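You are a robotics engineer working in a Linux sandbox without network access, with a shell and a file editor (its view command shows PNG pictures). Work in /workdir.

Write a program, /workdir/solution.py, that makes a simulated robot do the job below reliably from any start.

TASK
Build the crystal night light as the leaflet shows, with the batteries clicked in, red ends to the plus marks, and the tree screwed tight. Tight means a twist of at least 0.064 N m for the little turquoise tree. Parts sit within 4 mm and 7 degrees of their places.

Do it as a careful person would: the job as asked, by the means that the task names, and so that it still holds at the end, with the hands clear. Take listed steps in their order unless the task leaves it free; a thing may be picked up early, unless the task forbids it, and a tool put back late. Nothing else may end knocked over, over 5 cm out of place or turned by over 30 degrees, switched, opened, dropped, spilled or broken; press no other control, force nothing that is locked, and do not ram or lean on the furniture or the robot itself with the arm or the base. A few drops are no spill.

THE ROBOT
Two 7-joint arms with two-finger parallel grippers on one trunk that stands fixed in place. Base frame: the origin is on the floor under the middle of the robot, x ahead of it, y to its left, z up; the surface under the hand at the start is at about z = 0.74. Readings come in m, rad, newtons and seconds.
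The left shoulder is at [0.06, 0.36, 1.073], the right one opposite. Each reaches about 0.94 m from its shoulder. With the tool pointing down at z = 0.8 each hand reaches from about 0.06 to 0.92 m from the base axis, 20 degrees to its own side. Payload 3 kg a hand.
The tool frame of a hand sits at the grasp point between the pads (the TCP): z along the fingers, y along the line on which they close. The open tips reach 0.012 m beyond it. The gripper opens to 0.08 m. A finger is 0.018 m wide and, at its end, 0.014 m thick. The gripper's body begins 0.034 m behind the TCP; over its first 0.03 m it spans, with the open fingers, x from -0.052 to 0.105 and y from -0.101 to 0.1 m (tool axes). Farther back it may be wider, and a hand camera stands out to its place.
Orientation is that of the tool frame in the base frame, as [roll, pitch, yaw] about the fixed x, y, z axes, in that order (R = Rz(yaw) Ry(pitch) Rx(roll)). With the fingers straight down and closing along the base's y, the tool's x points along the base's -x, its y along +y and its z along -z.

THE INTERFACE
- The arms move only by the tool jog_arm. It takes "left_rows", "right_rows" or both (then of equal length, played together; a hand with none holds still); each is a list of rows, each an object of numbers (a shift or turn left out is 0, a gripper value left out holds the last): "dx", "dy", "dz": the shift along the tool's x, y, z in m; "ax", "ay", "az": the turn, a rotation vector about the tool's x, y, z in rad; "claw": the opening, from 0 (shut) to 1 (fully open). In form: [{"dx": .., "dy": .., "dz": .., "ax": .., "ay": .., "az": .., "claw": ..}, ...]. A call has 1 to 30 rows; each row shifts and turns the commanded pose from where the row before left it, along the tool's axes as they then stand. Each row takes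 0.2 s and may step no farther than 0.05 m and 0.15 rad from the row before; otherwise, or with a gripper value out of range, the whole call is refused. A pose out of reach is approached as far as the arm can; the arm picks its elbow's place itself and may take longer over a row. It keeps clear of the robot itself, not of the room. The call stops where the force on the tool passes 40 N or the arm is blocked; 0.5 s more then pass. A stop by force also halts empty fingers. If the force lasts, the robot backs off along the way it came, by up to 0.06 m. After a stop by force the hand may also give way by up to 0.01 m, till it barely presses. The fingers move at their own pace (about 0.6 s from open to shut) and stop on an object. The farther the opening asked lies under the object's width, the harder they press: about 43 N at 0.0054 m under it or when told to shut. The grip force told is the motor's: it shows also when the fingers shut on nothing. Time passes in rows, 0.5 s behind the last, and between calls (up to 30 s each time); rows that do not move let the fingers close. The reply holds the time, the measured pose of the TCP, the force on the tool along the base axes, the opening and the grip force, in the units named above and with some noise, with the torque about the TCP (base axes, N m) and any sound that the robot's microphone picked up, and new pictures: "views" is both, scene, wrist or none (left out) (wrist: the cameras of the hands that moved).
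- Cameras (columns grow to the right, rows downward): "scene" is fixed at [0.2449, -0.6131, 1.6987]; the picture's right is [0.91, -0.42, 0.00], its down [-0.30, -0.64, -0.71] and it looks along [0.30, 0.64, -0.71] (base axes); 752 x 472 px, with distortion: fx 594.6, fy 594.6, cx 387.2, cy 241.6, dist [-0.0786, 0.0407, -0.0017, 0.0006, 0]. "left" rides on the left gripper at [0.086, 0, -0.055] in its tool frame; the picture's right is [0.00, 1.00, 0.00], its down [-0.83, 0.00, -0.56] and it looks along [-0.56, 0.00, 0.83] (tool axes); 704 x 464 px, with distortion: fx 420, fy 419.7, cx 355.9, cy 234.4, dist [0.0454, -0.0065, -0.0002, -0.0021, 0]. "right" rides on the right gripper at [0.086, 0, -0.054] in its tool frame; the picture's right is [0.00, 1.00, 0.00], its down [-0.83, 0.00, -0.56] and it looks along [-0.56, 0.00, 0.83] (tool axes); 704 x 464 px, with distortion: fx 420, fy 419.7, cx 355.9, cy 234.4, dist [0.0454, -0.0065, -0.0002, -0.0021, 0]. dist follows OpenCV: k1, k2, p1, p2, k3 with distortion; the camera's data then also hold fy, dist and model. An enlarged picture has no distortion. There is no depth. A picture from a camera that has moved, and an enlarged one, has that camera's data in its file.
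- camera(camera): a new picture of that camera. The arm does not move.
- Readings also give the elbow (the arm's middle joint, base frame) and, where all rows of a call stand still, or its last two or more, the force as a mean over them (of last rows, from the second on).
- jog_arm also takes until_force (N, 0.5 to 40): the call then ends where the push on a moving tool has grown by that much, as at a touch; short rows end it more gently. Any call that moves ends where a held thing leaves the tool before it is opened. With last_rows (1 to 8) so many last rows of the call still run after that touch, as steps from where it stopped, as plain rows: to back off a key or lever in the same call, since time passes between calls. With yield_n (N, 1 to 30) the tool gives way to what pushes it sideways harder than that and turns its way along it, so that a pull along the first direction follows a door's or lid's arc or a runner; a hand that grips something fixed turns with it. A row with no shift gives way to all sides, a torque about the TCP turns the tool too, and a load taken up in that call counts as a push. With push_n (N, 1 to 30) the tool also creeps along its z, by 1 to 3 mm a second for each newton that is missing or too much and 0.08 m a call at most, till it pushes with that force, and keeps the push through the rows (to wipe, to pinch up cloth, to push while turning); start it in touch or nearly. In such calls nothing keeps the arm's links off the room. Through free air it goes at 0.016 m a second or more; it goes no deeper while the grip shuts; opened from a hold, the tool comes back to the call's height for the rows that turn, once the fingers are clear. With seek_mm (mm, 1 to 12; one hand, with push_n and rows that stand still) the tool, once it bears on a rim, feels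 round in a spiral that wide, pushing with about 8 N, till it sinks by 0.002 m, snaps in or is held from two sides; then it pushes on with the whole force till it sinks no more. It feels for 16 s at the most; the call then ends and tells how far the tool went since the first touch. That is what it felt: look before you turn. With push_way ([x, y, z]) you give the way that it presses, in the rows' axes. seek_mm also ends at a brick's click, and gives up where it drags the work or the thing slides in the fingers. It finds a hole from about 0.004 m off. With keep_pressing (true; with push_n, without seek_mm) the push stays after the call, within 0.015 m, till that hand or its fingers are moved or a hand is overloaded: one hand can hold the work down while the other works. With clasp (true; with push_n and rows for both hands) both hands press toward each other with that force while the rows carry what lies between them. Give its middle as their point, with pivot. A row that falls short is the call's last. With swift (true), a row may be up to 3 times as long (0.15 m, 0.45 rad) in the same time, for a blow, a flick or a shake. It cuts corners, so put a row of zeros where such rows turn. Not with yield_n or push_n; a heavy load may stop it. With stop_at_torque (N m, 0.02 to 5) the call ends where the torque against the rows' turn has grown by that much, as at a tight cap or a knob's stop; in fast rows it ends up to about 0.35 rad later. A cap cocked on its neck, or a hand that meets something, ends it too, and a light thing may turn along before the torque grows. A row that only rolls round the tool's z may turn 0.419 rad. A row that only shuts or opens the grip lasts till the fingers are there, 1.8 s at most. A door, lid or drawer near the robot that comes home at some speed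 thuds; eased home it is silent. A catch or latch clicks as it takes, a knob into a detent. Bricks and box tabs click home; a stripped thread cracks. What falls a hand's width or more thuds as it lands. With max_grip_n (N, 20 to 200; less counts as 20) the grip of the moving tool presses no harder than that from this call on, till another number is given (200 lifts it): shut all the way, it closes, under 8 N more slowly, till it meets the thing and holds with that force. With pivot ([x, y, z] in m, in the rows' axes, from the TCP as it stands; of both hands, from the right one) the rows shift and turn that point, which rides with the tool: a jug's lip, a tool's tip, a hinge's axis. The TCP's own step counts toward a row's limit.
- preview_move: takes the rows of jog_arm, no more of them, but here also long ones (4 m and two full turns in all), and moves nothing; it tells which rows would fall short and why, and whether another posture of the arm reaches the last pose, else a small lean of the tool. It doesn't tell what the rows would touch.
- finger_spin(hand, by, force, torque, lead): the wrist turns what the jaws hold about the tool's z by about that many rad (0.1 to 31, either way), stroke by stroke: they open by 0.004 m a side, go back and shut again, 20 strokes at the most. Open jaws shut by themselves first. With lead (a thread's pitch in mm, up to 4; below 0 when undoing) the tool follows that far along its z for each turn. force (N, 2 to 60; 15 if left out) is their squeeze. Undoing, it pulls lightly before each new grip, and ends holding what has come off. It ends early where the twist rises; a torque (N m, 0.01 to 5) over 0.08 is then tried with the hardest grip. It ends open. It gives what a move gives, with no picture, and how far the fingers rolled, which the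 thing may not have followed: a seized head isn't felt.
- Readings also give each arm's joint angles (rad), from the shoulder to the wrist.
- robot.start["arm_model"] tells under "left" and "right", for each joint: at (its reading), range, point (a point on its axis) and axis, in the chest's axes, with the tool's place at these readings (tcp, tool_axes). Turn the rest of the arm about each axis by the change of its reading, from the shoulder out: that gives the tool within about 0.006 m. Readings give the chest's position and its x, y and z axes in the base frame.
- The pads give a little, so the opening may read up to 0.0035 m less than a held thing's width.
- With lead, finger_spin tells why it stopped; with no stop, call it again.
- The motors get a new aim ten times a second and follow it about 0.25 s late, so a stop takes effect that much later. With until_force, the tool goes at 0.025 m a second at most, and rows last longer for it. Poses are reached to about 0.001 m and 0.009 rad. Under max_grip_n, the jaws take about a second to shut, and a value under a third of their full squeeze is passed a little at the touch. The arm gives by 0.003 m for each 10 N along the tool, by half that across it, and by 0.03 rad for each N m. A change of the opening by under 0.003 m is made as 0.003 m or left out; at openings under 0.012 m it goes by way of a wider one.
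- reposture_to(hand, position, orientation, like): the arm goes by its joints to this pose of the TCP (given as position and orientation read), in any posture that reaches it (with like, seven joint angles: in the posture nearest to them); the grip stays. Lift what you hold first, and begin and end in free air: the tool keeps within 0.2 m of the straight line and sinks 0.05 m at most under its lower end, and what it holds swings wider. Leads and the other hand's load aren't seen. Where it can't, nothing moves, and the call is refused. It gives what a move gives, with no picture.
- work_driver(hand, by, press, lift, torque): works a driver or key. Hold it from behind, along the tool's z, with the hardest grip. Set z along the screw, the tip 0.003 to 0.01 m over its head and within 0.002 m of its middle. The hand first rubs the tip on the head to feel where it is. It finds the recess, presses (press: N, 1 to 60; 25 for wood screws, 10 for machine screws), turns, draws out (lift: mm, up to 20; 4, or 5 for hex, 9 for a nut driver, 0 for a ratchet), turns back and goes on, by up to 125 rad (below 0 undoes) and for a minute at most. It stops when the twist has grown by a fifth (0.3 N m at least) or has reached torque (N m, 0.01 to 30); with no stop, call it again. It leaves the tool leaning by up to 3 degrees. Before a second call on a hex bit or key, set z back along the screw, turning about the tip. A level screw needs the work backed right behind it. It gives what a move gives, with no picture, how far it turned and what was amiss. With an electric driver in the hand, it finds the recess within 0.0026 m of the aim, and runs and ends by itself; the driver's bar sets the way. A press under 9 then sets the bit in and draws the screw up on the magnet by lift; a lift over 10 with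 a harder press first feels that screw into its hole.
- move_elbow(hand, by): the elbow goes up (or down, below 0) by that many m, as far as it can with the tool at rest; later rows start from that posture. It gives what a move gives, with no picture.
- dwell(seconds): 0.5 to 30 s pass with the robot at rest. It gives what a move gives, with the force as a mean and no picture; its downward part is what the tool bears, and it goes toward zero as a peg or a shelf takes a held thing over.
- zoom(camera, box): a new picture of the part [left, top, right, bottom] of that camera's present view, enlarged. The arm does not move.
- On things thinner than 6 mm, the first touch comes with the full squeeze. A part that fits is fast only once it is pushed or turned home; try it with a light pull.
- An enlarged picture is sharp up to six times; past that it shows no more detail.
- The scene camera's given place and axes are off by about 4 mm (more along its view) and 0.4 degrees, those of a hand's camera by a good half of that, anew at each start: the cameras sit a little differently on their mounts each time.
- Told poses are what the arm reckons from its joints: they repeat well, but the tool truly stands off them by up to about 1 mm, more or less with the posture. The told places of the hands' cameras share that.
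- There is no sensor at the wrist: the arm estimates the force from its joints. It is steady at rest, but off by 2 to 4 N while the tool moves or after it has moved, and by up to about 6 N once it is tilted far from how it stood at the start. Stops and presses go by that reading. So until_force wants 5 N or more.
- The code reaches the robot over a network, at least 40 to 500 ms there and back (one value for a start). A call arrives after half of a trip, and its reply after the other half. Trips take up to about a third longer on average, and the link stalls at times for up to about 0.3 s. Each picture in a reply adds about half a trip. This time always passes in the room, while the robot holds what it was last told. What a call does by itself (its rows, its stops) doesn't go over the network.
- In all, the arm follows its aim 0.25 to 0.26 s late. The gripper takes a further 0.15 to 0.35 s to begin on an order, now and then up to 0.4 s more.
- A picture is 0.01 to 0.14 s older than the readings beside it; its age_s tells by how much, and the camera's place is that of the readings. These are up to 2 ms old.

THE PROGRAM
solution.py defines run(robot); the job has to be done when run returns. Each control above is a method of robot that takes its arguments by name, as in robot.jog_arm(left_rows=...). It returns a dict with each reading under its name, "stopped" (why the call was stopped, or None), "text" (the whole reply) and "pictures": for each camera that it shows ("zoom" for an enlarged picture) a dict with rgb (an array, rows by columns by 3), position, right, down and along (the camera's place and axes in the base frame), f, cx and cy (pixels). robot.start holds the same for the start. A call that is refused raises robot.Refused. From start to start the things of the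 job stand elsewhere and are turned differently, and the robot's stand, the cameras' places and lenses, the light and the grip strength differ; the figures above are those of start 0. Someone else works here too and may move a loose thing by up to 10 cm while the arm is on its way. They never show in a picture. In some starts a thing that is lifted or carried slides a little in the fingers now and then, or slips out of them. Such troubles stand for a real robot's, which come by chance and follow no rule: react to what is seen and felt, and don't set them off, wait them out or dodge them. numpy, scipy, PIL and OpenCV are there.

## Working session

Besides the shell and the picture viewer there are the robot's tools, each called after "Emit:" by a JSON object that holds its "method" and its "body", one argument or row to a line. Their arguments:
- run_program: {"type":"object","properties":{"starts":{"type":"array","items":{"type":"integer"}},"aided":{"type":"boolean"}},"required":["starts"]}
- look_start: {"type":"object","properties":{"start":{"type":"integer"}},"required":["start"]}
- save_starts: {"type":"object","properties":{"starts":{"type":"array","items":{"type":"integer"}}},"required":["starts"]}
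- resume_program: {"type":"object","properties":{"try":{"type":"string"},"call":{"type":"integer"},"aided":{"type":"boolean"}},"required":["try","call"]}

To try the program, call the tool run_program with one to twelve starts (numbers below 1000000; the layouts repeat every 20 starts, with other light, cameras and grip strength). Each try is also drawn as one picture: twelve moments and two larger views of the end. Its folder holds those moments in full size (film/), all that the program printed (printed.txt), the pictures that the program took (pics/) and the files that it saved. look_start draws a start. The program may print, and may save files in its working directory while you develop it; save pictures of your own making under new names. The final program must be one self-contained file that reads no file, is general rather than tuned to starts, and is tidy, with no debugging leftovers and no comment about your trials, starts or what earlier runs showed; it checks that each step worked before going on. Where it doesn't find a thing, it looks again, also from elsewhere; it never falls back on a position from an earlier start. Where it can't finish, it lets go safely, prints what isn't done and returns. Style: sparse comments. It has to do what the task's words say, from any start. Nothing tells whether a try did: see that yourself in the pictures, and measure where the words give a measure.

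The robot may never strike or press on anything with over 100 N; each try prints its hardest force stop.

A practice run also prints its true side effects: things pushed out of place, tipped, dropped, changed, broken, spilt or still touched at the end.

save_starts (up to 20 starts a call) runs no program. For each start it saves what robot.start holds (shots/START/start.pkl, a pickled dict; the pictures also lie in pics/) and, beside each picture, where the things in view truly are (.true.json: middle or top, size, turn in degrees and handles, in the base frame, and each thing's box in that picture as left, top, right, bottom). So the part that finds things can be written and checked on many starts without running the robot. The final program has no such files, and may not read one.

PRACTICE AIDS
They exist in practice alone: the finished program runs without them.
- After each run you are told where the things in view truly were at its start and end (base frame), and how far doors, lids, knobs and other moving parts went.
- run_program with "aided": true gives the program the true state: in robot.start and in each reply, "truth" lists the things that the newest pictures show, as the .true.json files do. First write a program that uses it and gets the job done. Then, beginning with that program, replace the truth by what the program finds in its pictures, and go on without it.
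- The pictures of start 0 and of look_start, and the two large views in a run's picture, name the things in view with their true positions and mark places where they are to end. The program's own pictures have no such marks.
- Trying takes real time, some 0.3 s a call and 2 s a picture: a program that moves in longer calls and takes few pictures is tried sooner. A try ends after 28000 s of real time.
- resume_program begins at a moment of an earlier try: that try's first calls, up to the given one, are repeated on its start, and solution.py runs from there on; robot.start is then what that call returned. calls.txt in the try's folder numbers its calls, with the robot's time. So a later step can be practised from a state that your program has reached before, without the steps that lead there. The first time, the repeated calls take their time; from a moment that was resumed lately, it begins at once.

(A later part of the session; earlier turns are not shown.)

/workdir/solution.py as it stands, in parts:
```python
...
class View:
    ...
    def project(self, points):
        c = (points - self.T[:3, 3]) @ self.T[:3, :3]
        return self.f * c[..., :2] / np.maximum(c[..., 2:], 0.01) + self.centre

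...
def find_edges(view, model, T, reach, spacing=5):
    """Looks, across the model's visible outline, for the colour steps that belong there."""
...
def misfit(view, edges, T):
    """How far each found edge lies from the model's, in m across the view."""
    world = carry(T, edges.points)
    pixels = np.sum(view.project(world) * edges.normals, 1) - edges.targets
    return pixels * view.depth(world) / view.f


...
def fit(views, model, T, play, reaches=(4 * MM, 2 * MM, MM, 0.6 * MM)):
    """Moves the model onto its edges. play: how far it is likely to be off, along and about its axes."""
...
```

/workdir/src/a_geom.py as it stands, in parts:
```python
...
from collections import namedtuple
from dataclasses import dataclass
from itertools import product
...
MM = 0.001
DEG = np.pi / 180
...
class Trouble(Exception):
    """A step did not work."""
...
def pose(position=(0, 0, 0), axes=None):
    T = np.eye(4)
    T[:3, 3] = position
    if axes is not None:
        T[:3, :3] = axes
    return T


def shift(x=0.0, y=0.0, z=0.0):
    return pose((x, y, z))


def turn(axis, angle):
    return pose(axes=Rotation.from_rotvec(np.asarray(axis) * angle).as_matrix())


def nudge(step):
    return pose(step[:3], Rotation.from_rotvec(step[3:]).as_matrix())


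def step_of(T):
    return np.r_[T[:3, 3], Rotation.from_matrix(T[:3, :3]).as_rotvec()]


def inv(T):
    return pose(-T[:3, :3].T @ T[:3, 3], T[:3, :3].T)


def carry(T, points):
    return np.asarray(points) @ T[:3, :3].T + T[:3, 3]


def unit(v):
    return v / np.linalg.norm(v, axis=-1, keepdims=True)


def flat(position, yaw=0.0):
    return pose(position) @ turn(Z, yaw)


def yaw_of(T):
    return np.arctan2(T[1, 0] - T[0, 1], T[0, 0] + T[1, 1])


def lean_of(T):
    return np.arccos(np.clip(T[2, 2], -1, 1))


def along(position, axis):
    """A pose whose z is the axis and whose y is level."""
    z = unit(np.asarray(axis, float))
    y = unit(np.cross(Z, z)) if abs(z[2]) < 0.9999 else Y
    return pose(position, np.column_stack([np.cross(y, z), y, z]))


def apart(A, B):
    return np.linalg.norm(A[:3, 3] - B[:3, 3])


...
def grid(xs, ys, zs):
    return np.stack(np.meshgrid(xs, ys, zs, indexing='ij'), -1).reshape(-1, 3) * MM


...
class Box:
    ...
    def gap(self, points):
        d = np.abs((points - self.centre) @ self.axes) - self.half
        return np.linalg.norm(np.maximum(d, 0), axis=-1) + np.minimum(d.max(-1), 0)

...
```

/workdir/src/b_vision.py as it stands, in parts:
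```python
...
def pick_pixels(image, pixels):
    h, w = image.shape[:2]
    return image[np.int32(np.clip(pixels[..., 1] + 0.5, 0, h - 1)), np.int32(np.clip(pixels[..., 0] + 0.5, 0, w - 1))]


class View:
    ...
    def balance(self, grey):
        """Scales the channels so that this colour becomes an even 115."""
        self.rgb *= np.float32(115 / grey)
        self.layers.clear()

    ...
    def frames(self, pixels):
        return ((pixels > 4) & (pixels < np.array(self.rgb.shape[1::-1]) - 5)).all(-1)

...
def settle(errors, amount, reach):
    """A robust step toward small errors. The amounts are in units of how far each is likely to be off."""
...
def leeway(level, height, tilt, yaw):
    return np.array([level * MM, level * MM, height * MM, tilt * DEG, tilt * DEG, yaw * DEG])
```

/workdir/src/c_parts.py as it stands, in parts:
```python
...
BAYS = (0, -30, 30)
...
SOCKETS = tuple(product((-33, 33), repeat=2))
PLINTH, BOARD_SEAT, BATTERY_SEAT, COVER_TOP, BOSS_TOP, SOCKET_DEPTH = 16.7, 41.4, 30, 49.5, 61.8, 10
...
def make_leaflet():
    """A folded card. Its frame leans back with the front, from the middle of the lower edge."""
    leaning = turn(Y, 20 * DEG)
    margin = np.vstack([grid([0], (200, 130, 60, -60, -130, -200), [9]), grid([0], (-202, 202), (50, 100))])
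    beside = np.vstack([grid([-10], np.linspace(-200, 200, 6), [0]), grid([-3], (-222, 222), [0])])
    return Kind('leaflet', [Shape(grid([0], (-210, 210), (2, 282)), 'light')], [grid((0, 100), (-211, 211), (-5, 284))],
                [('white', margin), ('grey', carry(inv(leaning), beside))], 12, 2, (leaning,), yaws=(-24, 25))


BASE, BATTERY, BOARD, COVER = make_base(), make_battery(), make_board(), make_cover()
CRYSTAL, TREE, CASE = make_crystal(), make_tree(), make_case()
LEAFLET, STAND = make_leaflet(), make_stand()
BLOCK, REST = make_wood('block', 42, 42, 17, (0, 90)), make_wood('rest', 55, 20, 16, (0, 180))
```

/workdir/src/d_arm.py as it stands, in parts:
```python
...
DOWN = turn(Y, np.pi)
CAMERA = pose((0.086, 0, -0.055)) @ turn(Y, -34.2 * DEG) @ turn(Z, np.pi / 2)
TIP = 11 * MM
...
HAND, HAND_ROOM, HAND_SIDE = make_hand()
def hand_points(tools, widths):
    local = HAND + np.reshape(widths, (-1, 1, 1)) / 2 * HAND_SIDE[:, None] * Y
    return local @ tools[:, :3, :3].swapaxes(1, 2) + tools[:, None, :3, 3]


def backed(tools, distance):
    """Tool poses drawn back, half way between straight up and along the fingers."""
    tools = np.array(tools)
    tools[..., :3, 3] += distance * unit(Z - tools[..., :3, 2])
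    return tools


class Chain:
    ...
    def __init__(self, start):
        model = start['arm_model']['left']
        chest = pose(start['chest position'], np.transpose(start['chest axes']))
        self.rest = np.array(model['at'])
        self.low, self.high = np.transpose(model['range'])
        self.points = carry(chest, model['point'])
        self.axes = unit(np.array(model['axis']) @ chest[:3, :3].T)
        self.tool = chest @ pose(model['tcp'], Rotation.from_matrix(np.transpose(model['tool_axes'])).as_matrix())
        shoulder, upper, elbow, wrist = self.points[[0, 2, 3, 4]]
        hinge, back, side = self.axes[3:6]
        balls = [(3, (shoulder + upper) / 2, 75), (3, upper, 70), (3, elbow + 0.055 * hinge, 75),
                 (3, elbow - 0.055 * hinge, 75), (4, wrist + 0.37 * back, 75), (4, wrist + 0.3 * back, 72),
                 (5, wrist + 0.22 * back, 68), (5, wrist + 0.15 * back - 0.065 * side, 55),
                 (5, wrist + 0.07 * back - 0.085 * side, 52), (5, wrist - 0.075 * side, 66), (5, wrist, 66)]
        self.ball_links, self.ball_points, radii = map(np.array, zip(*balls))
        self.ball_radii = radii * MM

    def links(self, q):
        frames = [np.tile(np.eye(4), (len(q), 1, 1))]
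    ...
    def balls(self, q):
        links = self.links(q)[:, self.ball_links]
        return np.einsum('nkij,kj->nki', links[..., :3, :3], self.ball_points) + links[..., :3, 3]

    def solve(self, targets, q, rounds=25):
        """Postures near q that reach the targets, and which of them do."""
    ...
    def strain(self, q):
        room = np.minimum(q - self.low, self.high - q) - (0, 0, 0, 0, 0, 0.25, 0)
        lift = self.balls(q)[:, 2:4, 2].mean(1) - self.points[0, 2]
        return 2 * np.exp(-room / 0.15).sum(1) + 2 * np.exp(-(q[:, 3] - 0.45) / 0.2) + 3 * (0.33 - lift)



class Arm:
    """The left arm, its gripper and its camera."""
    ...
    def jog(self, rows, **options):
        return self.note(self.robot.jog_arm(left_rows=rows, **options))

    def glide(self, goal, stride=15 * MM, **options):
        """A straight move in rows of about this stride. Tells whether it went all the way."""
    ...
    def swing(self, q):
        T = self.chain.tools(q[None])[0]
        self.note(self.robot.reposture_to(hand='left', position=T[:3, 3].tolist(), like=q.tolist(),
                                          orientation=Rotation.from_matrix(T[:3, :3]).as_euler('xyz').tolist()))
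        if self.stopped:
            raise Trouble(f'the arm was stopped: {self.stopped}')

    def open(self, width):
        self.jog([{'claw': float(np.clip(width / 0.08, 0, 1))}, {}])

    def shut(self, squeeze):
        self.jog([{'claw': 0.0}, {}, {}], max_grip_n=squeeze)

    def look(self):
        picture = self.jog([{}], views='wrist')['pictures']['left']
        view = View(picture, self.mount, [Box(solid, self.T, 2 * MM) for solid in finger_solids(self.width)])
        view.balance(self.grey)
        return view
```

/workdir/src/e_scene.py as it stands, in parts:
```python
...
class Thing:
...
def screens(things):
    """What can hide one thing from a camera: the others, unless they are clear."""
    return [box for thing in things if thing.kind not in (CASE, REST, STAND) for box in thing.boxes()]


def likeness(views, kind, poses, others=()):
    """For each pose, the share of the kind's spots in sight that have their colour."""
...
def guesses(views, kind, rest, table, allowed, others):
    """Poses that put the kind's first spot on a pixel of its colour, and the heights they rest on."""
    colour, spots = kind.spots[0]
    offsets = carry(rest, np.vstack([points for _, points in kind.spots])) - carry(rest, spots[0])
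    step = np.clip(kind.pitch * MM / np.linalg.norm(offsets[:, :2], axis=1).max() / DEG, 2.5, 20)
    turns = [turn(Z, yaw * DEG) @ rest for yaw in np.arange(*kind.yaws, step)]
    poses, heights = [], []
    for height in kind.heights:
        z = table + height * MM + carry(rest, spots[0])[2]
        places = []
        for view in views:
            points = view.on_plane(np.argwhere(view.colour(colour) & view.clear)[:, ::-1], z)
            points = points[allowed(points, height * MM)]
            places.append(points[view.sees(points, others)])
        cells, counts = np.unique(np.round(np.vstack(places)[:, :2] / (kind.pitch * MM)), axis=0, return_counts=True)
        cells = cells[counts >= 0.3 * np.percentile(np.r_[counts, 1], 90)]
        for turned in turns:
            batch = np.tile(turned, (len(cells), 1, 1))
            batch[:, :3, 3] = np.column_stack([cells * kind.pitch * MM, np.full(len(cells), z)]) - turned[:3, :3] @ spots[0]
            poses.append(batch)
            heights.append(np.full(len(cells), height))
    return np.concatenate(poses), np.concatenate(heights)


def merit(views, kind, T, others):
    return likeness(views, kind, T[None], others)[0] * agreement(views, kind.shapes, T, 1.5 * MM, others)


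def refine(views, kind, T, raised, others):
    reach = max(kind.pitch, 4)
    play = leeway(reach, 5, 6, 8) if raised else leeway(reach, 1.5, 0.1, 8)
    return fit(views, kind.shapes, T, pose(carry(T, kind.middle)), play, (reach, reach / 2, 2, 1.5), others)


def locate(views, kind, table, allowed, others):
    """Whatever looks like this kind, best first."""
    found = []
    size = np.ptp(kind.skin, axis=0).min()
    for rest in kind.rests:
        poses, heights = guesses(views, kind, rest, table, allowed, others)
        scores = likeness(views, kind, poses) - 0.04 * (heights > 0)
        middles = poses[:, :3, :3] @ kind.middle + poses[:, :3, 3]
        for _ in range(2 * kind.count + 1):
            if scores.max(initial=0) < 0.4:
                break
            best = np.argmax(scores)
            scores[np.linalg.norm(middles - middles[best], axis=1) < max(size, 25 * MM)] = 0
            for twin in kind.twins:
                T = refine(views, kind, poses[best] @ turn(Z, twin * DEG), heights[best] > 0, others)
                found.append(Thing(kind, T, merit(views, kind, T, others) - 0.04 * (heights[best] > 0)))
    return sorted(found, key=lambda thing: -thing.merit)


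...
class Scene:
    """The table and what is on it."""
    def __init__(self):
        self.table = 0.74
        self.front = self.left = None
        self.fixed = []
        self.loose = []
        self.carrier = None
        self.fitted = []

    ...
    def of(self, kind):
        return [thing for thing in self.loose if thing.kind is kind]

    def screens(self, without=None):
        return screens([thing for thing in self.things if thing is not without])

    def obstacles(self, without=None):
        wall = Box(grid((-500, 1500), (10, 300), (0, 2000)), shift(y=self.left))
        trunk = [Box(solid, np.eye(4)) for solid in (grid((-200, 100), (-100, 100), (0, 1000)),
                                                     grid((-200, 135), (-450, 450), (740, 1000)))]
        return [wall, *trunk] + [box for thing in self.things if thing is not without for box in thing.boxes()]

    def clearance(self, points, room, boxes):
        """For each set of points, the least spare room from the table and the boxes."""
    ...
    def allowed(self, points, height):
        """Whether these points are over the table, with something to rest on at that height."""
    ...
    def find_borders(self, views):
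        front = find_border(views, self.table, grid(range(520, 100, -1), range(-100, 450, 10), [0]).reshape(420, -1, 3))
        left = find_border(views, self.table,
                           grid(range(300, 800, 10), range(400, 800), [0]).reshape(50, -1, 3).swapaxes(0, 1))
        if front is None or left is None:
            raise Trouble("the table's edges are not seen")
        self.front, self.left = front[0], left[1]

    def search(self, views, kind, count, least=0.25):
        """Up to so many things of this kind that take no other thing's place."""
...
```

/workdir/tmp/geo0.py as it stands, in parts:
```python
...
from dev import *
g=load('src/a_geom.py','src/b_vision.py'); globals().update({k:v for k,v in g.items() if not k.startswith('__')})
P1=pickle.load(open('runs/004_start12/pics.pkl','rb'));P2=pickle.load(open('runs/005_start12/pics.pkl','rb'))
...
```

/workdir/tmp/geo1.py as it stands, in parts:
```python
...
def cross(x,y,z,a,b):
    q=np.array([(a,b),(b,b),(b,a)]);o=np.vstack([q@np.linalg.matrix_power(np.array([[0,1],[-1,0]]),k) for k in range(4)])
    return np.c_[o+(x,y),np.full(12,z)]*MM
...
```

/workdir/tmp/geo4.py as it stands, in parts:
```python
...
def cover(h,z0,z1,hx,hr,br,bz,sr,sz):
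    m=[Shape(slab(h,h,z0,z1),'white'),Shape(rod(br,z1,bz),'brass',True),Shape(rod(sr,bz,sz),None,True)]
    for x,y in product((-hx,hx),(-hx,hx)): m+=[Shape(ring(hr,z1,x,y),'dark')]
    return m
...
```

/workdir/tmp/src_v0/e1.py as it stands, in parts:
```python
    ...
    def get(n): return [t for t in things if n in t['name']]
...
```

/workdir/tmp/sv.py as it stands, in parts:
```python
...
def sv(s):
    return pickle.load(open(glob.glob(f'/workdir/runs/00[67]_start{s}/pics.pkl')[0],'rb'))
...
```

```bash
cd /workdir; python - <<'E'
s=open('src/e_scene.py').read()
s=s.replace('''        trunk = [Box(solid, np.eye(4)) for solid in (grid((-200, 100), (-100, 100), (0, 1000)),
                                                     grid((-200, 135), (-450, 450), (740, 1000)))]
        return [wall, *trunk] + [''','''        return [wall] + [''')
s=s.replace("allowed(points, height * MM)","allowed(points, (height - kind.heights[0]) * MM)")
s=s.replace("likeness(views, kind, poses) - 0.04 * (heights > 0)","likeness(views, kind, poses) - 0.04 * raised")
s=s.replace("poses, heights = guesses(","poses, raised = guesses(").replace("heights[best] > 0, others)","raised[best], others)").replace("0.04 * (heights[best] > 0)","0.04 * raised[best]")
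s=s.replace("poses, heights = [], []","poses, raised = [], []").replace("heights.append(np.full(len(cells), height))","raised.append(np.full(len(cells), height > kind.heights[0]))").replace("np.concatenate(heights)","np.concatenate(raised)")
s=s.replace("and the heights they rest on.","and which of them rest on another thing.")
s=s.replace('''        self.front = self.left = None
''','''        self.front, self.left = 0.2, 0.5
''')
s+='''
    def move_carrier(self, T):
        change = T @ inv(self.carrier.T)
        for thing in [self.carrier] + self.fitted:
            thing.T = change @ thing.T

    def update(self, views):
        """Finds everything anew. What is not seen again stays an obstacle, without merit."""
        earlier, self.loose = self.loose, []
        if not self.fixed:
            self.fixed = self.search(views, LEAFLET, 1) + self.search(views, STAND, 1)
        if self.carrier:
            kind, others = self.carrier.kind, self.screens(self.carrier)
            T = refine(views, kind, self.carrier.T, False, others)
            if merit(views, kind, T, others) < 0.35:
                rivals = locate(views, kind, self.table, self.allowed, screens(self.fixed))
                T = rivals[0].T if rivals and rivals[0].merit > merit(views, kind, T, others) else T
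            self.move_carrier(T)
        else:
            self.carrier = next(iter(self.search(views, BASE, 1, 0.2)), None)
        for kind in (BLOCK, REST, COVER, CASE, BOARD, TREE, BATTERY, CRYSTAL):
            missing = kind.count - sum(thing.kind.name == kind.name for thing in self.things)
            found = self.search(views, kind, missing)
            lost = [Thing(kind, thing.T, 0) for thing in earlier if thing.kind is kind
                    and all(apart(thing.T, other.T) > 12 * MM for other in found)]
            self.loose += (found + lost)[:missing]
'''
s=s.replace('''        if not self.fixed:
            self.fixed = self.search(views, LEAFLET, 1) + self.search(views, STAND, 1)
''','''        for kind in (LEAFLET, STAND):
            known, self.fixed = self.fixed, [thing for thing in self.fixed if thing.kind is not kind]
            self.fixed += self.search(views, kind, 1) or [thing for thing in known if thing.kind is kind]
''')
open('src/e_scene.py','w').write(s)
s=open('src/c_parts.py').read()
s=s.replace("12, 2, (leaning,), yaws","12, rests=(leaning,), yaws")
s+="SET_COVER = replace(COVER, heights=(PLINTH,))\n"
open('src/c_parts.py','w').write(s)
s=open('src/a_geom.py').read()
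s=s.replace("import dataclass","import dataclass, replace")
open('src/a_geom.py','w').write(s)
s=open('src/d_arm.py').read()
s=s.replace('''        self.ball_radii = radii * MM
''','''        self.ball_radii = radii * MM
        self.column = Box(grid((-85, 85), (-80, 80), (-400, 90)), pose(shoulder))
''')
open('src/d_arm.py','w').write(s)
E
cat > src/f_plan.py <<'E'


# ---------------------------------------------------------------- planning

HOVER = 60 * MM
# grasp: the tool in the thing's frame; goal: the thing's pose when set down; over_*: the arm's postures.
Plan = namedtuple('Plan', 'cost grasp width opening goal over_thing over_goal')


def grasps(thing, leans):
    """Tool poses that hold the thing, with its width there and their cost."""
    options = []
    for hold in thing.kind.holds:
        middle = carry(thing.T, np.array(hold.middle) * MM)
        for line in np.vstack([hold.lines, np.negative(hold.lines)]) @ thing.T[:3, :3].T:
            for lean in np.array(leans) * DEG if abs(line[2]) < 0.22 else []:
                z = carry(turn(line, lean), unit(line * line[2] - Z))
                depth = min((hold.reach - 9 * abs(np.sin(lean))) * MM / np.cos(lean) - TIP, -2 * MM)
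                options.append((pose(middle + depth * z, np.column_stack([np.cross(line, z), line, z])),
                                hold.width * MM, hold.cost))
    return map(np.array, zip(*options))


def raised(poses, height):
    return shift(z=height) @ poses


class Planner:
    """Chooses grasps, postures and ways that keep clear of the scene."""

    def __init__(self, arm, scene):
        self.arm, self.scene, self.chain = arm, scene, arm.chain

    def hand_room(self, tools, widths, boxes):
        return self.scene.clearance(hand_points(tools, widths), HAND_ROOM, boxes + [self.chain.column])

    def arm_room(self, q, boxes):
        return self.scene.clearance(self.chain.balls(q), self.chain.ball_radii, boxes)

    def crowding(self, tools, widths, boxes):
        """A cost for the hand at these poses and just over them; endless where it does not fit."""
        cost = np.full(len(tools), np.inf)
        fits = self.hand_room(tools, widths, boxes) > -0.3 * MM
        if fits.any():
            room = np.minimum(*[self.hand_room(backed(tools[fits], d), widths[fits], boxes) for d in (9 * MM, HOVER)])
            tilt = np.arccos(np.clip(-tools[fits, 2, 2], -1, 1))
            cost[fits] = np.where(room > 0, 2.5 * np.exp(-room / (3 * MM)) + 2 * tilt, np.inf)
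        return cost

    def postures(self, lows, highs, boxes):
        """For pairs of tool poses, the best posture at the high one that goes on to the low one, and its cost."""
        seeds = self.chain.seeds(lows)
        n = seeds.shape[1]
        low, low_ok = self.chain.solve(np.repeat(lows, n, 0), seeds.reshape(-1, 7))
        high, high_ok = self.chain.solve(np.repeat(highs, n, 0), low)
        room = np.minimum(self.arm_room(low, boxes), self.arm_room(high, boxes))
        cost = np.maximum(self.chain.strain(low), self.chain.strain(high)) + 0.5 * np.abs(high - low).max(1)
        cost = np.where(low_ok & high_ok & (room > 0), cost + 2 * np.exp(-np.abs(room) / 0.015), np.inf).reshape(-1, n)
        return high.reshape(-1, n, 7)[np.arange(len(lows)), cost.argmin(1)], cost.min(1)

    def rate(self, tools, highs, widths, boxes):
        """Postures and costs for the hand at these poses."""
        keys = np.round(np.column_stack([tools[:, :3].reshape(-1, 12), widths]), 4) + 0.0
        _, first, back = np.unique(keys, axis=0, return_index=True, return_inverse=True)
        cost, q = self.crowding(tools[first], widths[first], boxes), np.zeros((len(first), 7))
        fits = np.isfinite(cost)
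        if fits.any():
            q[fits], extra = self.postures(tools[first[fits]], highs[first[fits]], boxes)
            cost[fits] += extra
        return q[back.ravel()], cost[back.ravel()]

    def plan(self, thing, goals, rise, leans, slack):
        """The best way to take the thing and set it on one of the goals, coming from so much higher."""
        boxes = self.scene.obstacles(thing)
        tools, widths, cost = grasps(thing, leans)
        tools, widths, cost = np.tile(tools, (2, 1, 1)), np.tile(widths, 2), np.r_[cost, cost + 1.5]
        openings = np.minimum(widths + np.repeat((16 * MM, 5 * MM), len(widths) // 2), 0.08)
        starts, extra = self.rate(tools, backed(tools, HOVER), openings, boxes)
        cost = cost + extra
        order = np.argsort(cost)[:np.isfinite(cost).sum()]
        best = None
        for batch in np.array_split(order, len(order) // 16 + 1):
            if not len(batch) or best and best.cost < cost[batch[0]] + 1.5:
                break
            i, j = np.array(list(product(batch, range(len(goals))))).T
            held = inv(thing.T) @ tools[i]
            ends = np.array(goals)[j] @ held
            stops, extra = self.rate(ends, raised(ends, rise), widths[i] + slack, boxes)
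            total = cost[i] + extra + 0.15 * np.abs(stops - starts[i]).sum(1)
            k = np.argmin(total)
            if total[k] < (best.cost if best else np.inf):
                best = Plan(total[k], held[k], widths[i[k]], openings[i[k]], goals[j[k]], starts[i[k]], stops[k])
        return best

    def free_spots(self, thing, count=3):
        """The roomiest places on the table for the thing, those near it first."""
        scene = self.scene
        spots = grid(range(70, 420, 12), range(-650, -120, 12), [5]) + (scene.front, scene.left, scene.table)
        room = np.min([box.gap(spots) - 0.5 * max(box.corners[:, 2].max() - scene.table - 0.04, 0) for box in
                       (box for other in scene.things if other is not thing for box in other.boxes())], 0)
        cramped = np.maximum(0.33 - np.linalg.norm((spots - self.chain.points[0])[:, :2], axis=1), 0)
        score = np.minimum(room, 0.055) - 0.03 * np.linalg.norm(spots - thing.middle, axis=1) - cramped
        chosen = []
        while len(chosen) < count and score.max() > -1:
            spot = spots[np.argmax(score)]
            if room[np.argmax(score)] > 0.03:
                chosen.append(spot - 5 * MM * Z)
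            score[np.linalg.norm(spots - spot, axis=1) < 0.06] = -1
        return chosen

    def passable(self, a, b, load, boxes):
        """Whether the straight way from one posture to another keeps clear."""
        q = np.linspace(a, b, int(np.abs(b - a).max() / 0.03) + 3)
        tools = self.chain.tools(q)
        room = np.minimum(self.hand_room(tools, self.arm.width, boxes), self.arm_room(q, boxes))
        if load:
            points = carry(load.T, load.kind.skin) @ tools[:, :3, :3].swapaxes(1, 2) + tools[:, None, :3, 3]
            room = np.minimum(room, self.scene.clearance(points, 0, boxes))
        way = np.linspace(0, 0.03 * np.abs(b - a).max(), len(q))
        return (room > np.minimum(np.minimum(room[0] + way, room[-1] + way[::-1]), 18 * MM) - 2 * MM).all()

    def route(self, goal, load):
        """The postures to pass on the way to this one: none, or higher ones."""
        start, boxes = self.arm.q, self.scene.obstacles()
        if self.passable(start, goal, load, boxes):
            return [goal]
        between = np.linspace(start, goal, 5)
        for rise in (0.015, 0.04, 0.08, 0.13, 0.2, 0.3):
            tools = self.chain.tools(between)
            tools[:, 2, 3] = tools[[0, -1], 2, 3].max() + rise
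            vias, _ = self.chain.solve(tools, between)
            for chosen in ([2], [1], [3], [0], [4], [1, 3], [0, 4], [0, 2, 4]):
                stops = [start, *vias[chosen], goal]
                if all(self.passable(a, b, load, boxes) for a, b in zip(stops, stops[1:])):
                    return stops[1:]
        raise Trouble('there is no clear way')
E
cat > src/g_build.py <<'E'


# ---------------------------------------------------------------- the job

# over: the height above its seat at which a part arrives; near: that of the last look; entry: where it first touches.
Fitting = namedtuple('Fitting', 'over near entry')
FITTINGS = {BATTERY: Fitting(38, 17, 12), BOARD: Fitting(35, 11, 7), COVER: Fitting(60, 42, 26),
            CRYSTAL: Fitting(45, 15, 10), TREE: Fitting(45, 14, 10), CASE: Fitting(150, 58, 50)}
STEPS = [BATTERY] * 3 + [BOARD, COVER] + [CRYSTAL] * 4 + [TREE, CASE]
SLIGHT_LEANS = (0, -10, 10, -20, 20)
STEEP_LEANS = (-55, -48, -40, -32, -24, 24, 32, 40, 48, 55)


def spun(T, order):
    return [T @ turn(Z, 2 * np.pi * k / order) for k in range(order)]


def camera_over(x, y, z, pitch):
    """The tool pose for a camera at this place, looking down and so many degrees ahead."""
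    return shift(x, y, z) @ turn(Y, (34.2 - pitch) * DEG) @ DOWN @ pose(-CAMERA[:3, 3])


class Builder:
    def __init__(self, robot):
        self.robot = robot
        self.arm = Arm(robot)
        self.scene = Scene()
        self.planner = Planner(self.arm, self.scene)
        self.load = None

    # ---- moving and looking

    def travel(self, q):
        for stop in self.planner.route(q, self.load):
            self.arm.swing(stop)

    def visit(self, tools):
        """Goes to the first of these poses that can be had with room to spare."""
        tools, boxes = np.array(tools), self.scene.obstacles()
        q, cost = self.planner.postures(tools, tools, boxes)
        good = np.isfinite(cost) & (cost < 4) & (self.planner.hand_room(tools, self.arm.width, boxes) > 15 * MM)
        if good.any():
            self.travel(q[np.argmax(good)])
        return good.any()

    def overview(self, stations):
        scene, views = self.scene, []
        for ahead, aside, height, pitch in stations:
            if self.visit([camera_over(scene.front + ahead + d, scene.left - aside, scene.table + height, pitch)
                           for d in (0, 0.04, -0.04)]):
                view = self.arm.look()
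                pixels = view.project(grid(range(50, 400, 8), range(-600, -30, 8), [0]) + (scene.front, scene.left, scene.table))
                pixels = pixels[view.frames(pixels) & pick_pixels(view.clear, pixels)]
                grey = np.median(pick_pixels(view.rgb, pixels), 0)
                view.balance(grey)
                self.arm.grey = self.arm.grey * grey / grey.mean()
                views.append(view)
        return views

    def survey(self, elsewhere=0):
        self.arm.open(0.08)
        stations = np.array([(0.13, 0.24, 0.48, 12), (0.3, 0.2, 0.48, 18), (0.27, 0.52, 0.48, 12), (0.13, 0.58, 0.48, 12)])
        stations += np.array([(0, 0, 0, 0), (0.06, 0.07, -0.06, -8), (-0.03, -0.04, 0.05, 0)])[elsewhere % 3]
        if np.linalg.norm(self.arm.T[1, 3] - self.scene.left) > 0.4:
            stations = stations[::-1]
        views = self.overview(stations)
        self.scene.update(views)
        return views

    def calibrate(self, far_views):
        """Finds how the camera truly sits on the hand, from views of the base."""
        base, views = self.scene.carrier, list(far_views)
        for distance, yaw, lean in ((0.17, 0, -22), (0.15, 70, 0), (0.15, -70, 0), (0.24, 0, 20)):
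            aims = [pose(base.middle) @ turn(Z, yaw * k * DEG) @ turn(Y, lean * k * DEG) @ DOWN
                    @ pose(-CAMERA[:3, 3] - (distance + d) * CAMERA[:3, 2]) for d in (0, 0.06) for k in (1, 0.7, 0.4)]
            if self.visit(aims):
                views.append(self.arm.look())
        play = np.r_[leeway(2.5, 3, 0.3, 0.3), leeway(4, 0.3, 0, 3)]
        others = self.scene.screens(base)

        def placed(a):
            for view in views:
                view.T = view.told @ nudge(a[:6] * play[:6])
            return base.T @ nudge(a[6:] * play[6:])

        def errors(a):
            T = placed(a)
            return np.concatenate([misfit(view, edges, T)[edges.found] for view, edges in sets])

        amount = np.zeros(12)
        for reach in np.array((7, 5, 3, 2, 1.2, 0.8)) * MM:
            T = placed(amount)
            sets = [(view, find_edges(view, BASE.shapes, T, reach, others)) for view in views]
            amount = settle(errors, amount, reach)
        T = placed(amount)
        close = [agreement([view], BASE.shapes, T, 0.8 * MM, others) for view in views[len(far_views):]]
        log('calibration', amount * play / MM, close)
        if len(close) < 2 or min(close) < 0.4:
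            raise Trouble('the views of the base disagree')
        self.arm.mount = nudge(amount[:6] * play[:6])
        base.T = T

    def prepare(self, elsewhere=0):
        self.scene.find_borders(self.overview([(0.17, 0.18, 0.47, 0), (0.3, 0.16, 0.47, 15)]))
        views = self.survey(elsewhere)
        if not self.scene.carrier:
            raise Trouble('the base is not seen')
        self.calibrate(views)
        self.scene.find_borders(views)
        self.scene.loose = []
        self.scene.update(views)

    def close_look(self, view, thing, play, reaches=(5, 3, 1.5, 0.8, 0.6), least=0.45):
        """The thing's pose as this view shows it."""
        others = self.scene.screens(thing)
        if self.load:
            others += screens([Thing(self.load.kind, self.arm.T @ self.load.T)])
        T = fit([view], thing.kind.shapes, thing.T, pose(thing.middle), play, reaches, others)
        share = agreement([view], thing.kind.shapes, T, MM, others)
        log('look', thing.kind.name, round(share, 2), step_of(inv(pose(thing.middle)) @ T @ inv(thing.T) @ pose(thing.middle)) / leeway(1, 1, 1, 1))
        if share < least:
            raise Trouble(f'the {thing.kind.name} is not where it was')
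        return T

    def check_load(self, view, play):
        """Measures how the thing lies in the fingers."""
        load, tool = self.load, self.arm.T
        T = fit([view], load.kind.shapes, tool @ load.T, tool, play, (6, 3, 1.5, 0.8, 0.6))
        share = agreement([view], load.kind.shapes, T, MM)
        log('load', load.kind.name, round(share, 2), step_of(inv(tool) @ T @ inv(load.T)) / leeway(1, 1, 1, 1))
        if share < 0.4:
            raise Trouble(f'the {load.kind.name} is not in the fingers as it was taken')
        load.T = inv(tool) @ T

    # ---- handling

    def take(self, thing, plan):
        arm = self.arm
        self.travel(plan.over_thing)
        arm.open(plan.opening)
        for _ in range(3):
            on_table = carry(thing.T, thing.kind.skin)[:, 2].min() < self.scene.table + 1.5 * MM
            earlier = thing.middle
            thing.T = self.close_look(arm.look(), thing, leeway(3, 0.3, 0.1, 5) if on_table else leeway(3, 1, 3, 5))
            arm.reach(backed(thing.T @ plan.grasp, HOVER), 3 * MM)
            if np.linalg.norm(thing.middle - earlier) < 3 * MM:
                break
        grasp = thing.T @ plan.grasp
        arm.reach(backed(grasp, 35 * MM), MM)
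        arm.glide(grasp, 3 * MM, until_force=9)
        if apart(arm.T, grasp) > 2.5 * MM:
            raise Trouble(f'the fingers did not get down to the {thing.kind.name}')
        arm.shut(thing.kind.squeeze)
        if not -5.5 * MM < arm.width - plan.width < 3 * MM:
            raise Trouble(f'the fingers missed the {thing.kind.name}')
        held = inv(arm.T) @ thing.T
        held[1, 3] -= carry(held, carry(plan.grasp, np.zeros(3)))[1]
        self.load = Thing(thing.kind, held)
        self.scene.loose.remove(thing)
        arm.glide(raised(arm.T, 15 * MM), 5 * MM)
        arm.reach(raised(arm.T, 20 * MM), 2 * MM)

    def seats(self, kind):
        """The free seats for this kind, on the base or the cover."""
        carrier = self.scene.carrier.T
        if kind is BATTERY:
            seats = [along((0, y * MM, BATTERY_SEAT * MM), X) for y in BAYS]
        elif kind is CRYSTAL:
            seats = [T for x, y in SOCKETS for T in spun(flat(np.array((x, y, COVER_TOP - SOCKET_DEPTH)) * MM, np.pi / 2), 6)]
        else:
            height, order = {BOARD: (BOARD_SEAT, 1), COVER: (PLINTH, 4), TREE: (BOSS_TOP, 24), CASE: (0, 4)}[kind]
            seats = spun(shift(z=height * MM), order)
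        seats = [carrier @ T for T in seats]
        free = [T for T in seats if all(apart(T, other.T) > 10 * MM for other in self.scene.fitted if other.kind is kind)]
        return free[:1] if kind is BATTERY and len(free) == 3 else free

    def line_up(self, plan):
        """Brings the load right over its seat, by sight of both. Gives the seat."""
        fitting, carrier = FITTINGS[self.load.kind], self.scene.carrier
        place = inv(carrier.T) @ plan.goal
        self.travel(plan.over_goal)
        for height, slack in ((fitting.over, 3), (fitting.near, 1), (fitting.near, 1)):
            self.arm.reach(raised(carrier.T @ place @ inv(self.load.T), height * MM))
            view = self.arm.look()
            self.check_load(view, np.array([3 * MM, 0.5 * MM, 1.5 * MM, 0.5 * DEG, 4 * DEG, 1.5 * DEG]))
            self.scene.move_carrier(self.close_look(view, carrier, leeway(slack, 0.1, 0, slack)))
        self.arm.reach(raised(carrier.T @ place @ inv(self.load.T), (fitting.entry + 2) * MM), 0.15 * MM)
        return carrier.T @ place

    def let_go(self, width):
        self.arm.open(width)
        thing, self.load = Thing(self.load.kind, self.arm.T @ self.load.T), None
        self.arm.glide(backed(self.arm.T, 20 * MM), 5 * MM)
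        self.arm.reach(backed(self.arm.T, HOVER - 20 * MM), 2 * MM)
        return thing
E
cat > src/x_exp1.py <<'E'

def run(robot):
    b = Builder(robot); arm, scene = b.arm, b.scene; attach(b)
    robot.reposture_to(hand='right', position=[0.38, -0.48, 1.12], orientation=[np.pi, 0, np.pi])
    b.prepare()
    report(b)
    # touch
    t = scene.of(BATTERY)[0]
    for spot in b.planner.free_spots(t, 2):
        b.visit([shift(*(spot + 0.06 * Z)) @ DOWN]); arm.open(0.02)
        arm.reach(shift(*(spot + 0.02 * Z)) @ DOWN)
        arm.glide(shift(*(spot + 0.005 * Z)) @ DOWN, 0.7 * MM, until_force=6)
        arm.jog([{}, {}, {}])
        arm.reach(shift(*(spot + 0.06 * Z)) @ DOWN)
    for kind in STEPS[:5]:
        f = FITTINGS[kind]
        plans = [(b.planner.plan(t, b.seats(kind), f.over * MM, SLIGHT_LEANS, 0), t) for t in scene.of(kind)]
        plan, t = min([p for p in plans if p[0]], key=lambda p: p[0].cost)
        log('==== ', kind.name, plan.cost, t.middle / MM, step_of(plan.grasp), plan.opening)
        b.take(t, plan)
        seat = b.line_up(plan)
        goal = seat @ inv(b.load.T)
        for k in range(20):
            h = arm.T[2, 3] - goal[2, 3]
            if h < -1 * MM or arm.force[2] > 30: break
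            arm.jog([dict(dz=(0.002 if h < 0.012 else 0.005) / 2)] * 2 + [{}] * 2)
            log('   height', round((arm.T[2, 3] - goal[2, 3]) / MM, 2))
            if h < 0.5 * MM and arm.force[2] > 12 and kind is not BATTERY: break
        arm.look()
        thing = b.let_go(arm.width + (0.0045 if kind is BATTERY else 0.012))
        scene.fitted.append(thing); thing.T = seat
        b.close_look(arm.look(), thing, leeway(2, 1, 2, 3), least=0)
        report(b)
E
cat > src/w_debug.py <<'E'

import pickle, time, re
np.set_printoptions(precision=2, suppress=True, linewidth=200)
DBG = dict(calls=0, truth={}, n=0, b=None, pics=0)
def log(*a): print(f"[{DBG['calls']}]", *a)
NAMES = {'base': 'weighted lamp base', 'battery': 'blue battery', 'board': 'green lamp board', 'cover': 'lamp cover', 'crystal': 'rose quartz crystal', 'tree': 'little turquoise tree', 'case': 'clear case', 'block': 'crystal block', 'rest': 'battery rest'}
class Spy:
    def __init__(self, robot): self.r = robot; self.start = robot.start; self.Refused = robot.Refused
    def __getattr__(self, name):
        def call(**k):
            DBG['calls'] += 1
            try: r = getattr(self.r, name)(**k)
            except self.r.Refused as e:
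                log(name, 'REFUSED', str(e)[:200]); raise
            if r.get('truth'): DBG['truth'] = r['truth']
            if 'left_position' in r:
                lines = [l for l in r['text'].split('\n') if l.strip() and not re.match(r'(time_s|left_|right_|chest|truth|picture|stopped)', l.strip())]
                opts = {a: v for a, v in k.items() if a not in ('left_rows', 'position', 'orientation', 'like', 'hand')}
                dq = np.abs(np.array(r['left_joint angles']) - k['like']).max() if 'like' in k else 0
                print(f"  {DBG['calls']} t={r['time_s']:.1f} {name[:3]} {len(k.get('left_rows', []))} {opts or ''} p={np.array(r['left_position'])/MM} F={np.array(r['left_ft_force'])} w={r['left_width']/MM:.1f} g={r['left_grip_force']:.0f}", f'dq={dq:.2f}' if dq > 0.3 else '', r['stopped'] or '', ' '.join(lines)[:300])
            return r
        return call
def attach(b):
    DBG['b'] = b
    b.robot = b.arm.robot = Spy(b.robot)
def report(b):
    for t in b.scene.things:
        tr = [x for x in DBG['truth'] or [] if x['name'] == NAMES.get(t.kind.name)]
        e = ''
        if tr:
            x = min(tr, key=lambda x: np.linalg.norm(t.middle - x['centre']))
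            if np.linalg.norm(t.middle - x['centre']) < 0.02: e = f"err {(t.middle - x['centre'])/MM} yaw {x['yaw']} tilt {x['tilt']}"
        print(f"     {t.kind.name} m={t.merit:.2f} {t.middle/MM} yaw {yaw_of(t.T)/DEG:.1f} lean {lean_of(t.T)/DEG:.1f}", e)
_agreement = agreement
def agreement(views, model, T, tolerance, others=()):
    a = _agreement(views, model, T, tolerance, others)
    if len(views) == 1:
        v = views[0]
        if not hasattr(v, 'im'):
            v.im = np.clip(v.rgb, 0, 255).astype(np.uint8)[..., ::-1].copy(); v.name = f"ov_{DBG['calls']:03d}_{DBG['n']}.jpg"; DBG['n'] += 1
        e = find_edges(v, model, T, 2 * tolerance, others)
        for p, f, r in zip(v.project(carry(T, e.points)), e.found, np.abs(misfit(v, e, T))):
            cv2.circle(v.im, tuple(int(c) for c in p * 8), 8, (0, 255, 0) if f and r < tolerance else (0, 0, 255), -1, cv2.LINE_AA, 3)
        cv2.imwrite(v.name, v.im)
    return a
E
mkdir -p tmp/old; mv src/e1.py src/e2.py src/e3.py src/e4.py src/explore_lib.py tmp/old/
cat src/[a-g]_*.py src/w_debug.py src/x_exp1.py > solution.py
cat > tmp/pl.py <<'E'
from det import *
g=load(*sorted(glob.glob('/workdir/src/[a-g]_*.py'))); globals().update(g)
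K={k.name:k for k in (LEAFLET,STAND,BASE,COVER,CASE,BLOCK,REST,BOARD,TREE,BATTERY,CRYSTAL)}
class R: pass
for s in map(int,sys.argv[1:]):
    d=sv(s); r=R(); r.start=d['start']; b=Builder(r); sc=b.scene
    sc.front,sc.left,th=pickle.load(open(f'/workdir/tmp/things{s}.pkl','rb'))
    for n,T in th:
        t=Thing(K[n],T)
        if n not in('leaflet','stand'):
            low=carry(T,t.kind.skin)[:,2].min()
            if n=='tree': t.T=shift(z=.7523-T[2,3])@T
            elif low<.7435: t.T=shift(z=.74-low)@T
        if n=='base': sc.carrier=t
        elif n=='leaflet' and sc.fixed or n=='stand' and T[1,3]>sc.left-.75: pass
        elif n in('leaflet','stand'): sc.fixed.append(t)
        else: sc.loose.append(t)
    out=[]; t0=time.time()
    for kind in STEPS:
        if not sc.of(kind): out.append('none'); continue
        f=FITTINGS[kind]
        plans=[(b.planner.plan(t,b.seats(kind),f.over*MM,STEEP_LEANS if kind in(TREE,CRYSTAL) and lean_of(t.T)>.5 else SLIGHT_LEANS,0),t) for t in sc.of(kind)]
        ok=[p for p in plans if p[0]]
        if ok:
            p,t=min(ok,key=lambda p:p[0].cost); goal=p.goal
            b.arm.q=p.over_thing; b.arm.width=p.width; sc.loose.remove(t)
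            try: n=len(b.planner.route(p.over_goal,Thing(kind,inv(p.grasp))))
            except Trouble: n='X'
            out.append('%s %.1f L%.0f r%s'%(kind.name[:3],p.cost,180-lean_of(t.T@p.grasp)/DEG,n))
        else:
            t=plans[0][1]; goal=b.seats(kind)[0]; out.append(kind.name.upper()+'!'); sc.loose.remove(t)
        t.T=goal
        if kind is COVER: sc.fitted.append(sc.carrier); sc.carrier=t
        else: sc.fitted.append(t)
    print(s,'|'.join(out),'%.0fs'%(time.time()-t0),flush=True)
E
cd tmp; (OMP_NUM_THREADS=1 python pl.py 0 1 2 3 4 5 6 7 8 9 > o1.txt 2>&1 & OMP_NUM_THREADS=1 python pl.py 10 11 12 13 14 15 16 17 18 19 > o2.txt 2>&1; wait); cat o1.txt o2.txt
```

```text
0 bat 1.7 L0 r2|bat 3.7 L0 r1|bat 9.3 L20 r3|boa 1.6 L0 r2|cov 0.9 L0 r1|cry 1.2 L0 r1|cry 1.4 L0 r1|cry 1.4 L0 r1|cry 1.7 L0 r2|tre 4.3 L24 r2|cas 1.2 L0 r2 25s
1 bat 5.6 L0 r2|bat 6.6 L10 r2|bat 9.7 L20 r2|boa 3.7 L20 r2|cov 1.1 L0 r1|cry 0.9 L0 r1|cry 1.5 L0 r2|cry 2.3 L0 r1|cry 2.6 L0 r2|tre 3.8 L24 r2|cas 1.0 L0 r2 26s
2 bat 4.4 L20 r2|bat 6.3 L10 r2|BATTERY!|boa 2.4 L0 r3|cov 4.1 L20 r2|cry 1.0 L0 r1|cry 1.7 L0 r2|cry 1.9 L0 r2|CRYSTAL!|tre 3.8 L24 r2|cas 0.9 L0 r2 21s
3 bat 2.3 L0 r1|bat 3.4 L0 r2|BATTERY!|boa 1.9 L0 r4|cov 1.2 L0 r1|cry 1.1 L0 r1|cry 1.3 L0 r1|cry 1.8 L0 r1|cry 2.4 L10 r1|tre 4.0 L24 r1|cas 1.4 L0 r1 25s
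4 bat 2.0 L0 r2|bat 3.4 L0 r2|bat 7.7 L20 r3|boa 1.9 L0 r2|cov 1.0 L0 r1|cry 1.0 L0 r1|cry 1.3 L0 r1|cry 1.5 L0 r2|cry 2.1 L0 r2|tre 4.1 L24 r2|cas 1.4 L0 r3 26s
5 bat 2.4 L0 r1|bat 3.1 L0 r1|bat 8.2 L10 r2|boa 2.5 L0 r1|cov 1.3 L0 r1|cry 1.0 L0 r1|cry 1.3 L0 r2|cry 1.4 L0 r2|cry 2.3 L0 r2|tre 4.1 L24 r2|cas 1.6 L0 r1 28s
6 bat 1.8 L0 r2|bat 3.0 L0 r2|bat 13.2 L20 r3|boa 3.5 L10 r2|cov 1.1 L0 r1|cry 1.0 L0 r1|cry 1.5 L0 r1|cry 3.0 L20 r1|none|TREE!|cas 1.0 L0 rX 20s
7 bat 2.3 L0 r2|bat 5.8 L0 r2|bat 9.2 L10 r2|boa 4.5 L10 r2|cov 2.0 L10 r1|cry 1.5 L0 r1|cry 1.7 L10 r1|cry 2.8 L20 r2|cry 3.1 L0 r4|tre 5.4 L24 r1|cas 2.1 L0 r2 32s
8 bat 2.2 L0 r3|bat 3.3 L0 r2|bat 7.6 L20 r2|boa 1.4 L0 r2|cov 0.8 L0 r1|cry 0.9 L0 r1|cry 0.9 L0 r1|cry 1.5 L0 r2|cry 1.6 L0 r2|tre 4.1 L24 r2|cas 1.2 L0 r2 28s
9 bat 2.2 L0 r2|bat 4.3 L0 r2|bat 6.9 L0 r2|boa 1.7 L0 r2|cov 0.8 L0 r1|cry 1.0 L0 r1|cry 1.5 L0 r1|cry 1.5 L0 r1|cry 1.6 L0 r1|tre 4.0 L24 r2|cas 1.3 L0 r2 25s
10 bat 1.7 L0 r1|bat 3.8 L0 r4|bat 7.1 L20 r1|boa 2.0 L0 r2|cov 0.7 L0 r1|cry 0.9 L0 r1|cry 0.9 L0 r2|cry 1.1 L0 r1|cry 1.2 L0 r1|tre 4.2 L24 r2|cas 1.0 L0 r2 29s
11 bat 2.5 L0 r2|bat 3.6 L0 r2|bat 7.1 L20 r2|boa 2.7 L0 r2|cov 0.9 L0 r1|cry 1.0 L0 r1|cry 1.1 L0 r1|cry 1.2 L0 r2|cry 2.6 L20 r1|tre 4.0 L24 r2|cas 0.9 L0 r2 30s
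12 bat 2.1 L0 r2|bat 3.3 L0 r2|bat 3.7 L0 r2|boa 1.9 L0 r2|cov 0.8 L0 r1|cry 1.0 L0 r1|cry 1.1 L0 r2|cry 1.3 L0 r1|cry 1.3 L0 r2|tre 4.1 L24 r2|cas 1.2 L0 r2 28s
13 bat 1.8 L0 r2|bat 2.9 L0 r2|bat 5.7 L10 r2|boa 2.0 L0 r1|cov 0.8 L0 r1|cry 0.9 L0 r1|cry 1.2 L0 r2|cry 1.3 L0 r1|cry 1.4 L0 r2|none|cas 1.5 L0 r1 29s
14 bat 1.6 L0 r2|bat 3.1 L0 r2|bat 4.9 L20 r2|boa 1.8 L10 r1|cov 0.9 L0 r2|cry 0.9 L0 r1|cry 1.0 L0 r1|cry 1.1 L0 r1|cry 1.9 L0 r2|none|cas 1.0 L0 r1 32s
15 bat 1.9 L0 r2|bat 3.1 L0 r2|bat 3.3 L0 r2|boa 2.5 L0 r1|cov 1.7 L0 r2|cry 1.0 L0 r1|cry 1.1 L0 r1|cry 1.4 L0 r1|cry 1.6 L0 r2|tre 4.0 L32 r2|cas 0.8 L0 r2 27s
16 bat 2.3 L0 r2|bat 6.0 L20 r2|BATTERY!|boa 3.2 L0 r1|cov 1.3 L0 r1|cry 1.0 L0 r1|cry 1.3 L0 r1|cry 1.6 L0 r1|cry 2.5 L10 r2|none|cas 1.4 L0 r2 24s
17 bat 2.3 L0 r3|bat 3.2 L0 r2|bat 9.6 L20 r1|boa 4.2 L10 r3|cov 1.5 L0 r1|cry 1.1 L0 r1|cry 1.1 L0 r1|cry 1.8 L0 r1|none|TREE!|cas 1.3 L0 r1 27s
18 bat 2.9 L0 r2|bat 8.7 L20 r2|BATTERY!|boa 3.2 L20 r1|cov 2.0 L10 r1|cry 1.5 L0 r1|cry 1.9 L10 r1|cry 3.2 L20 r2|cry 4.0 L20 r2|tre 3.9 L24 r2|cas 2.0 L0 r1 23s
19 bat 2.0 L0 r2|bat 5.1 L10 r2|bat 7.2 L20 r1|boa 1.3 L0 r2|cov 0.8 L0 r2|cry 0.9 L0 r1|cry 1.1 L0 r1|cry 1.1 L0 r1|cry 2.6 L10 r1|none|cas 1.7 L0 r3 25s
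```

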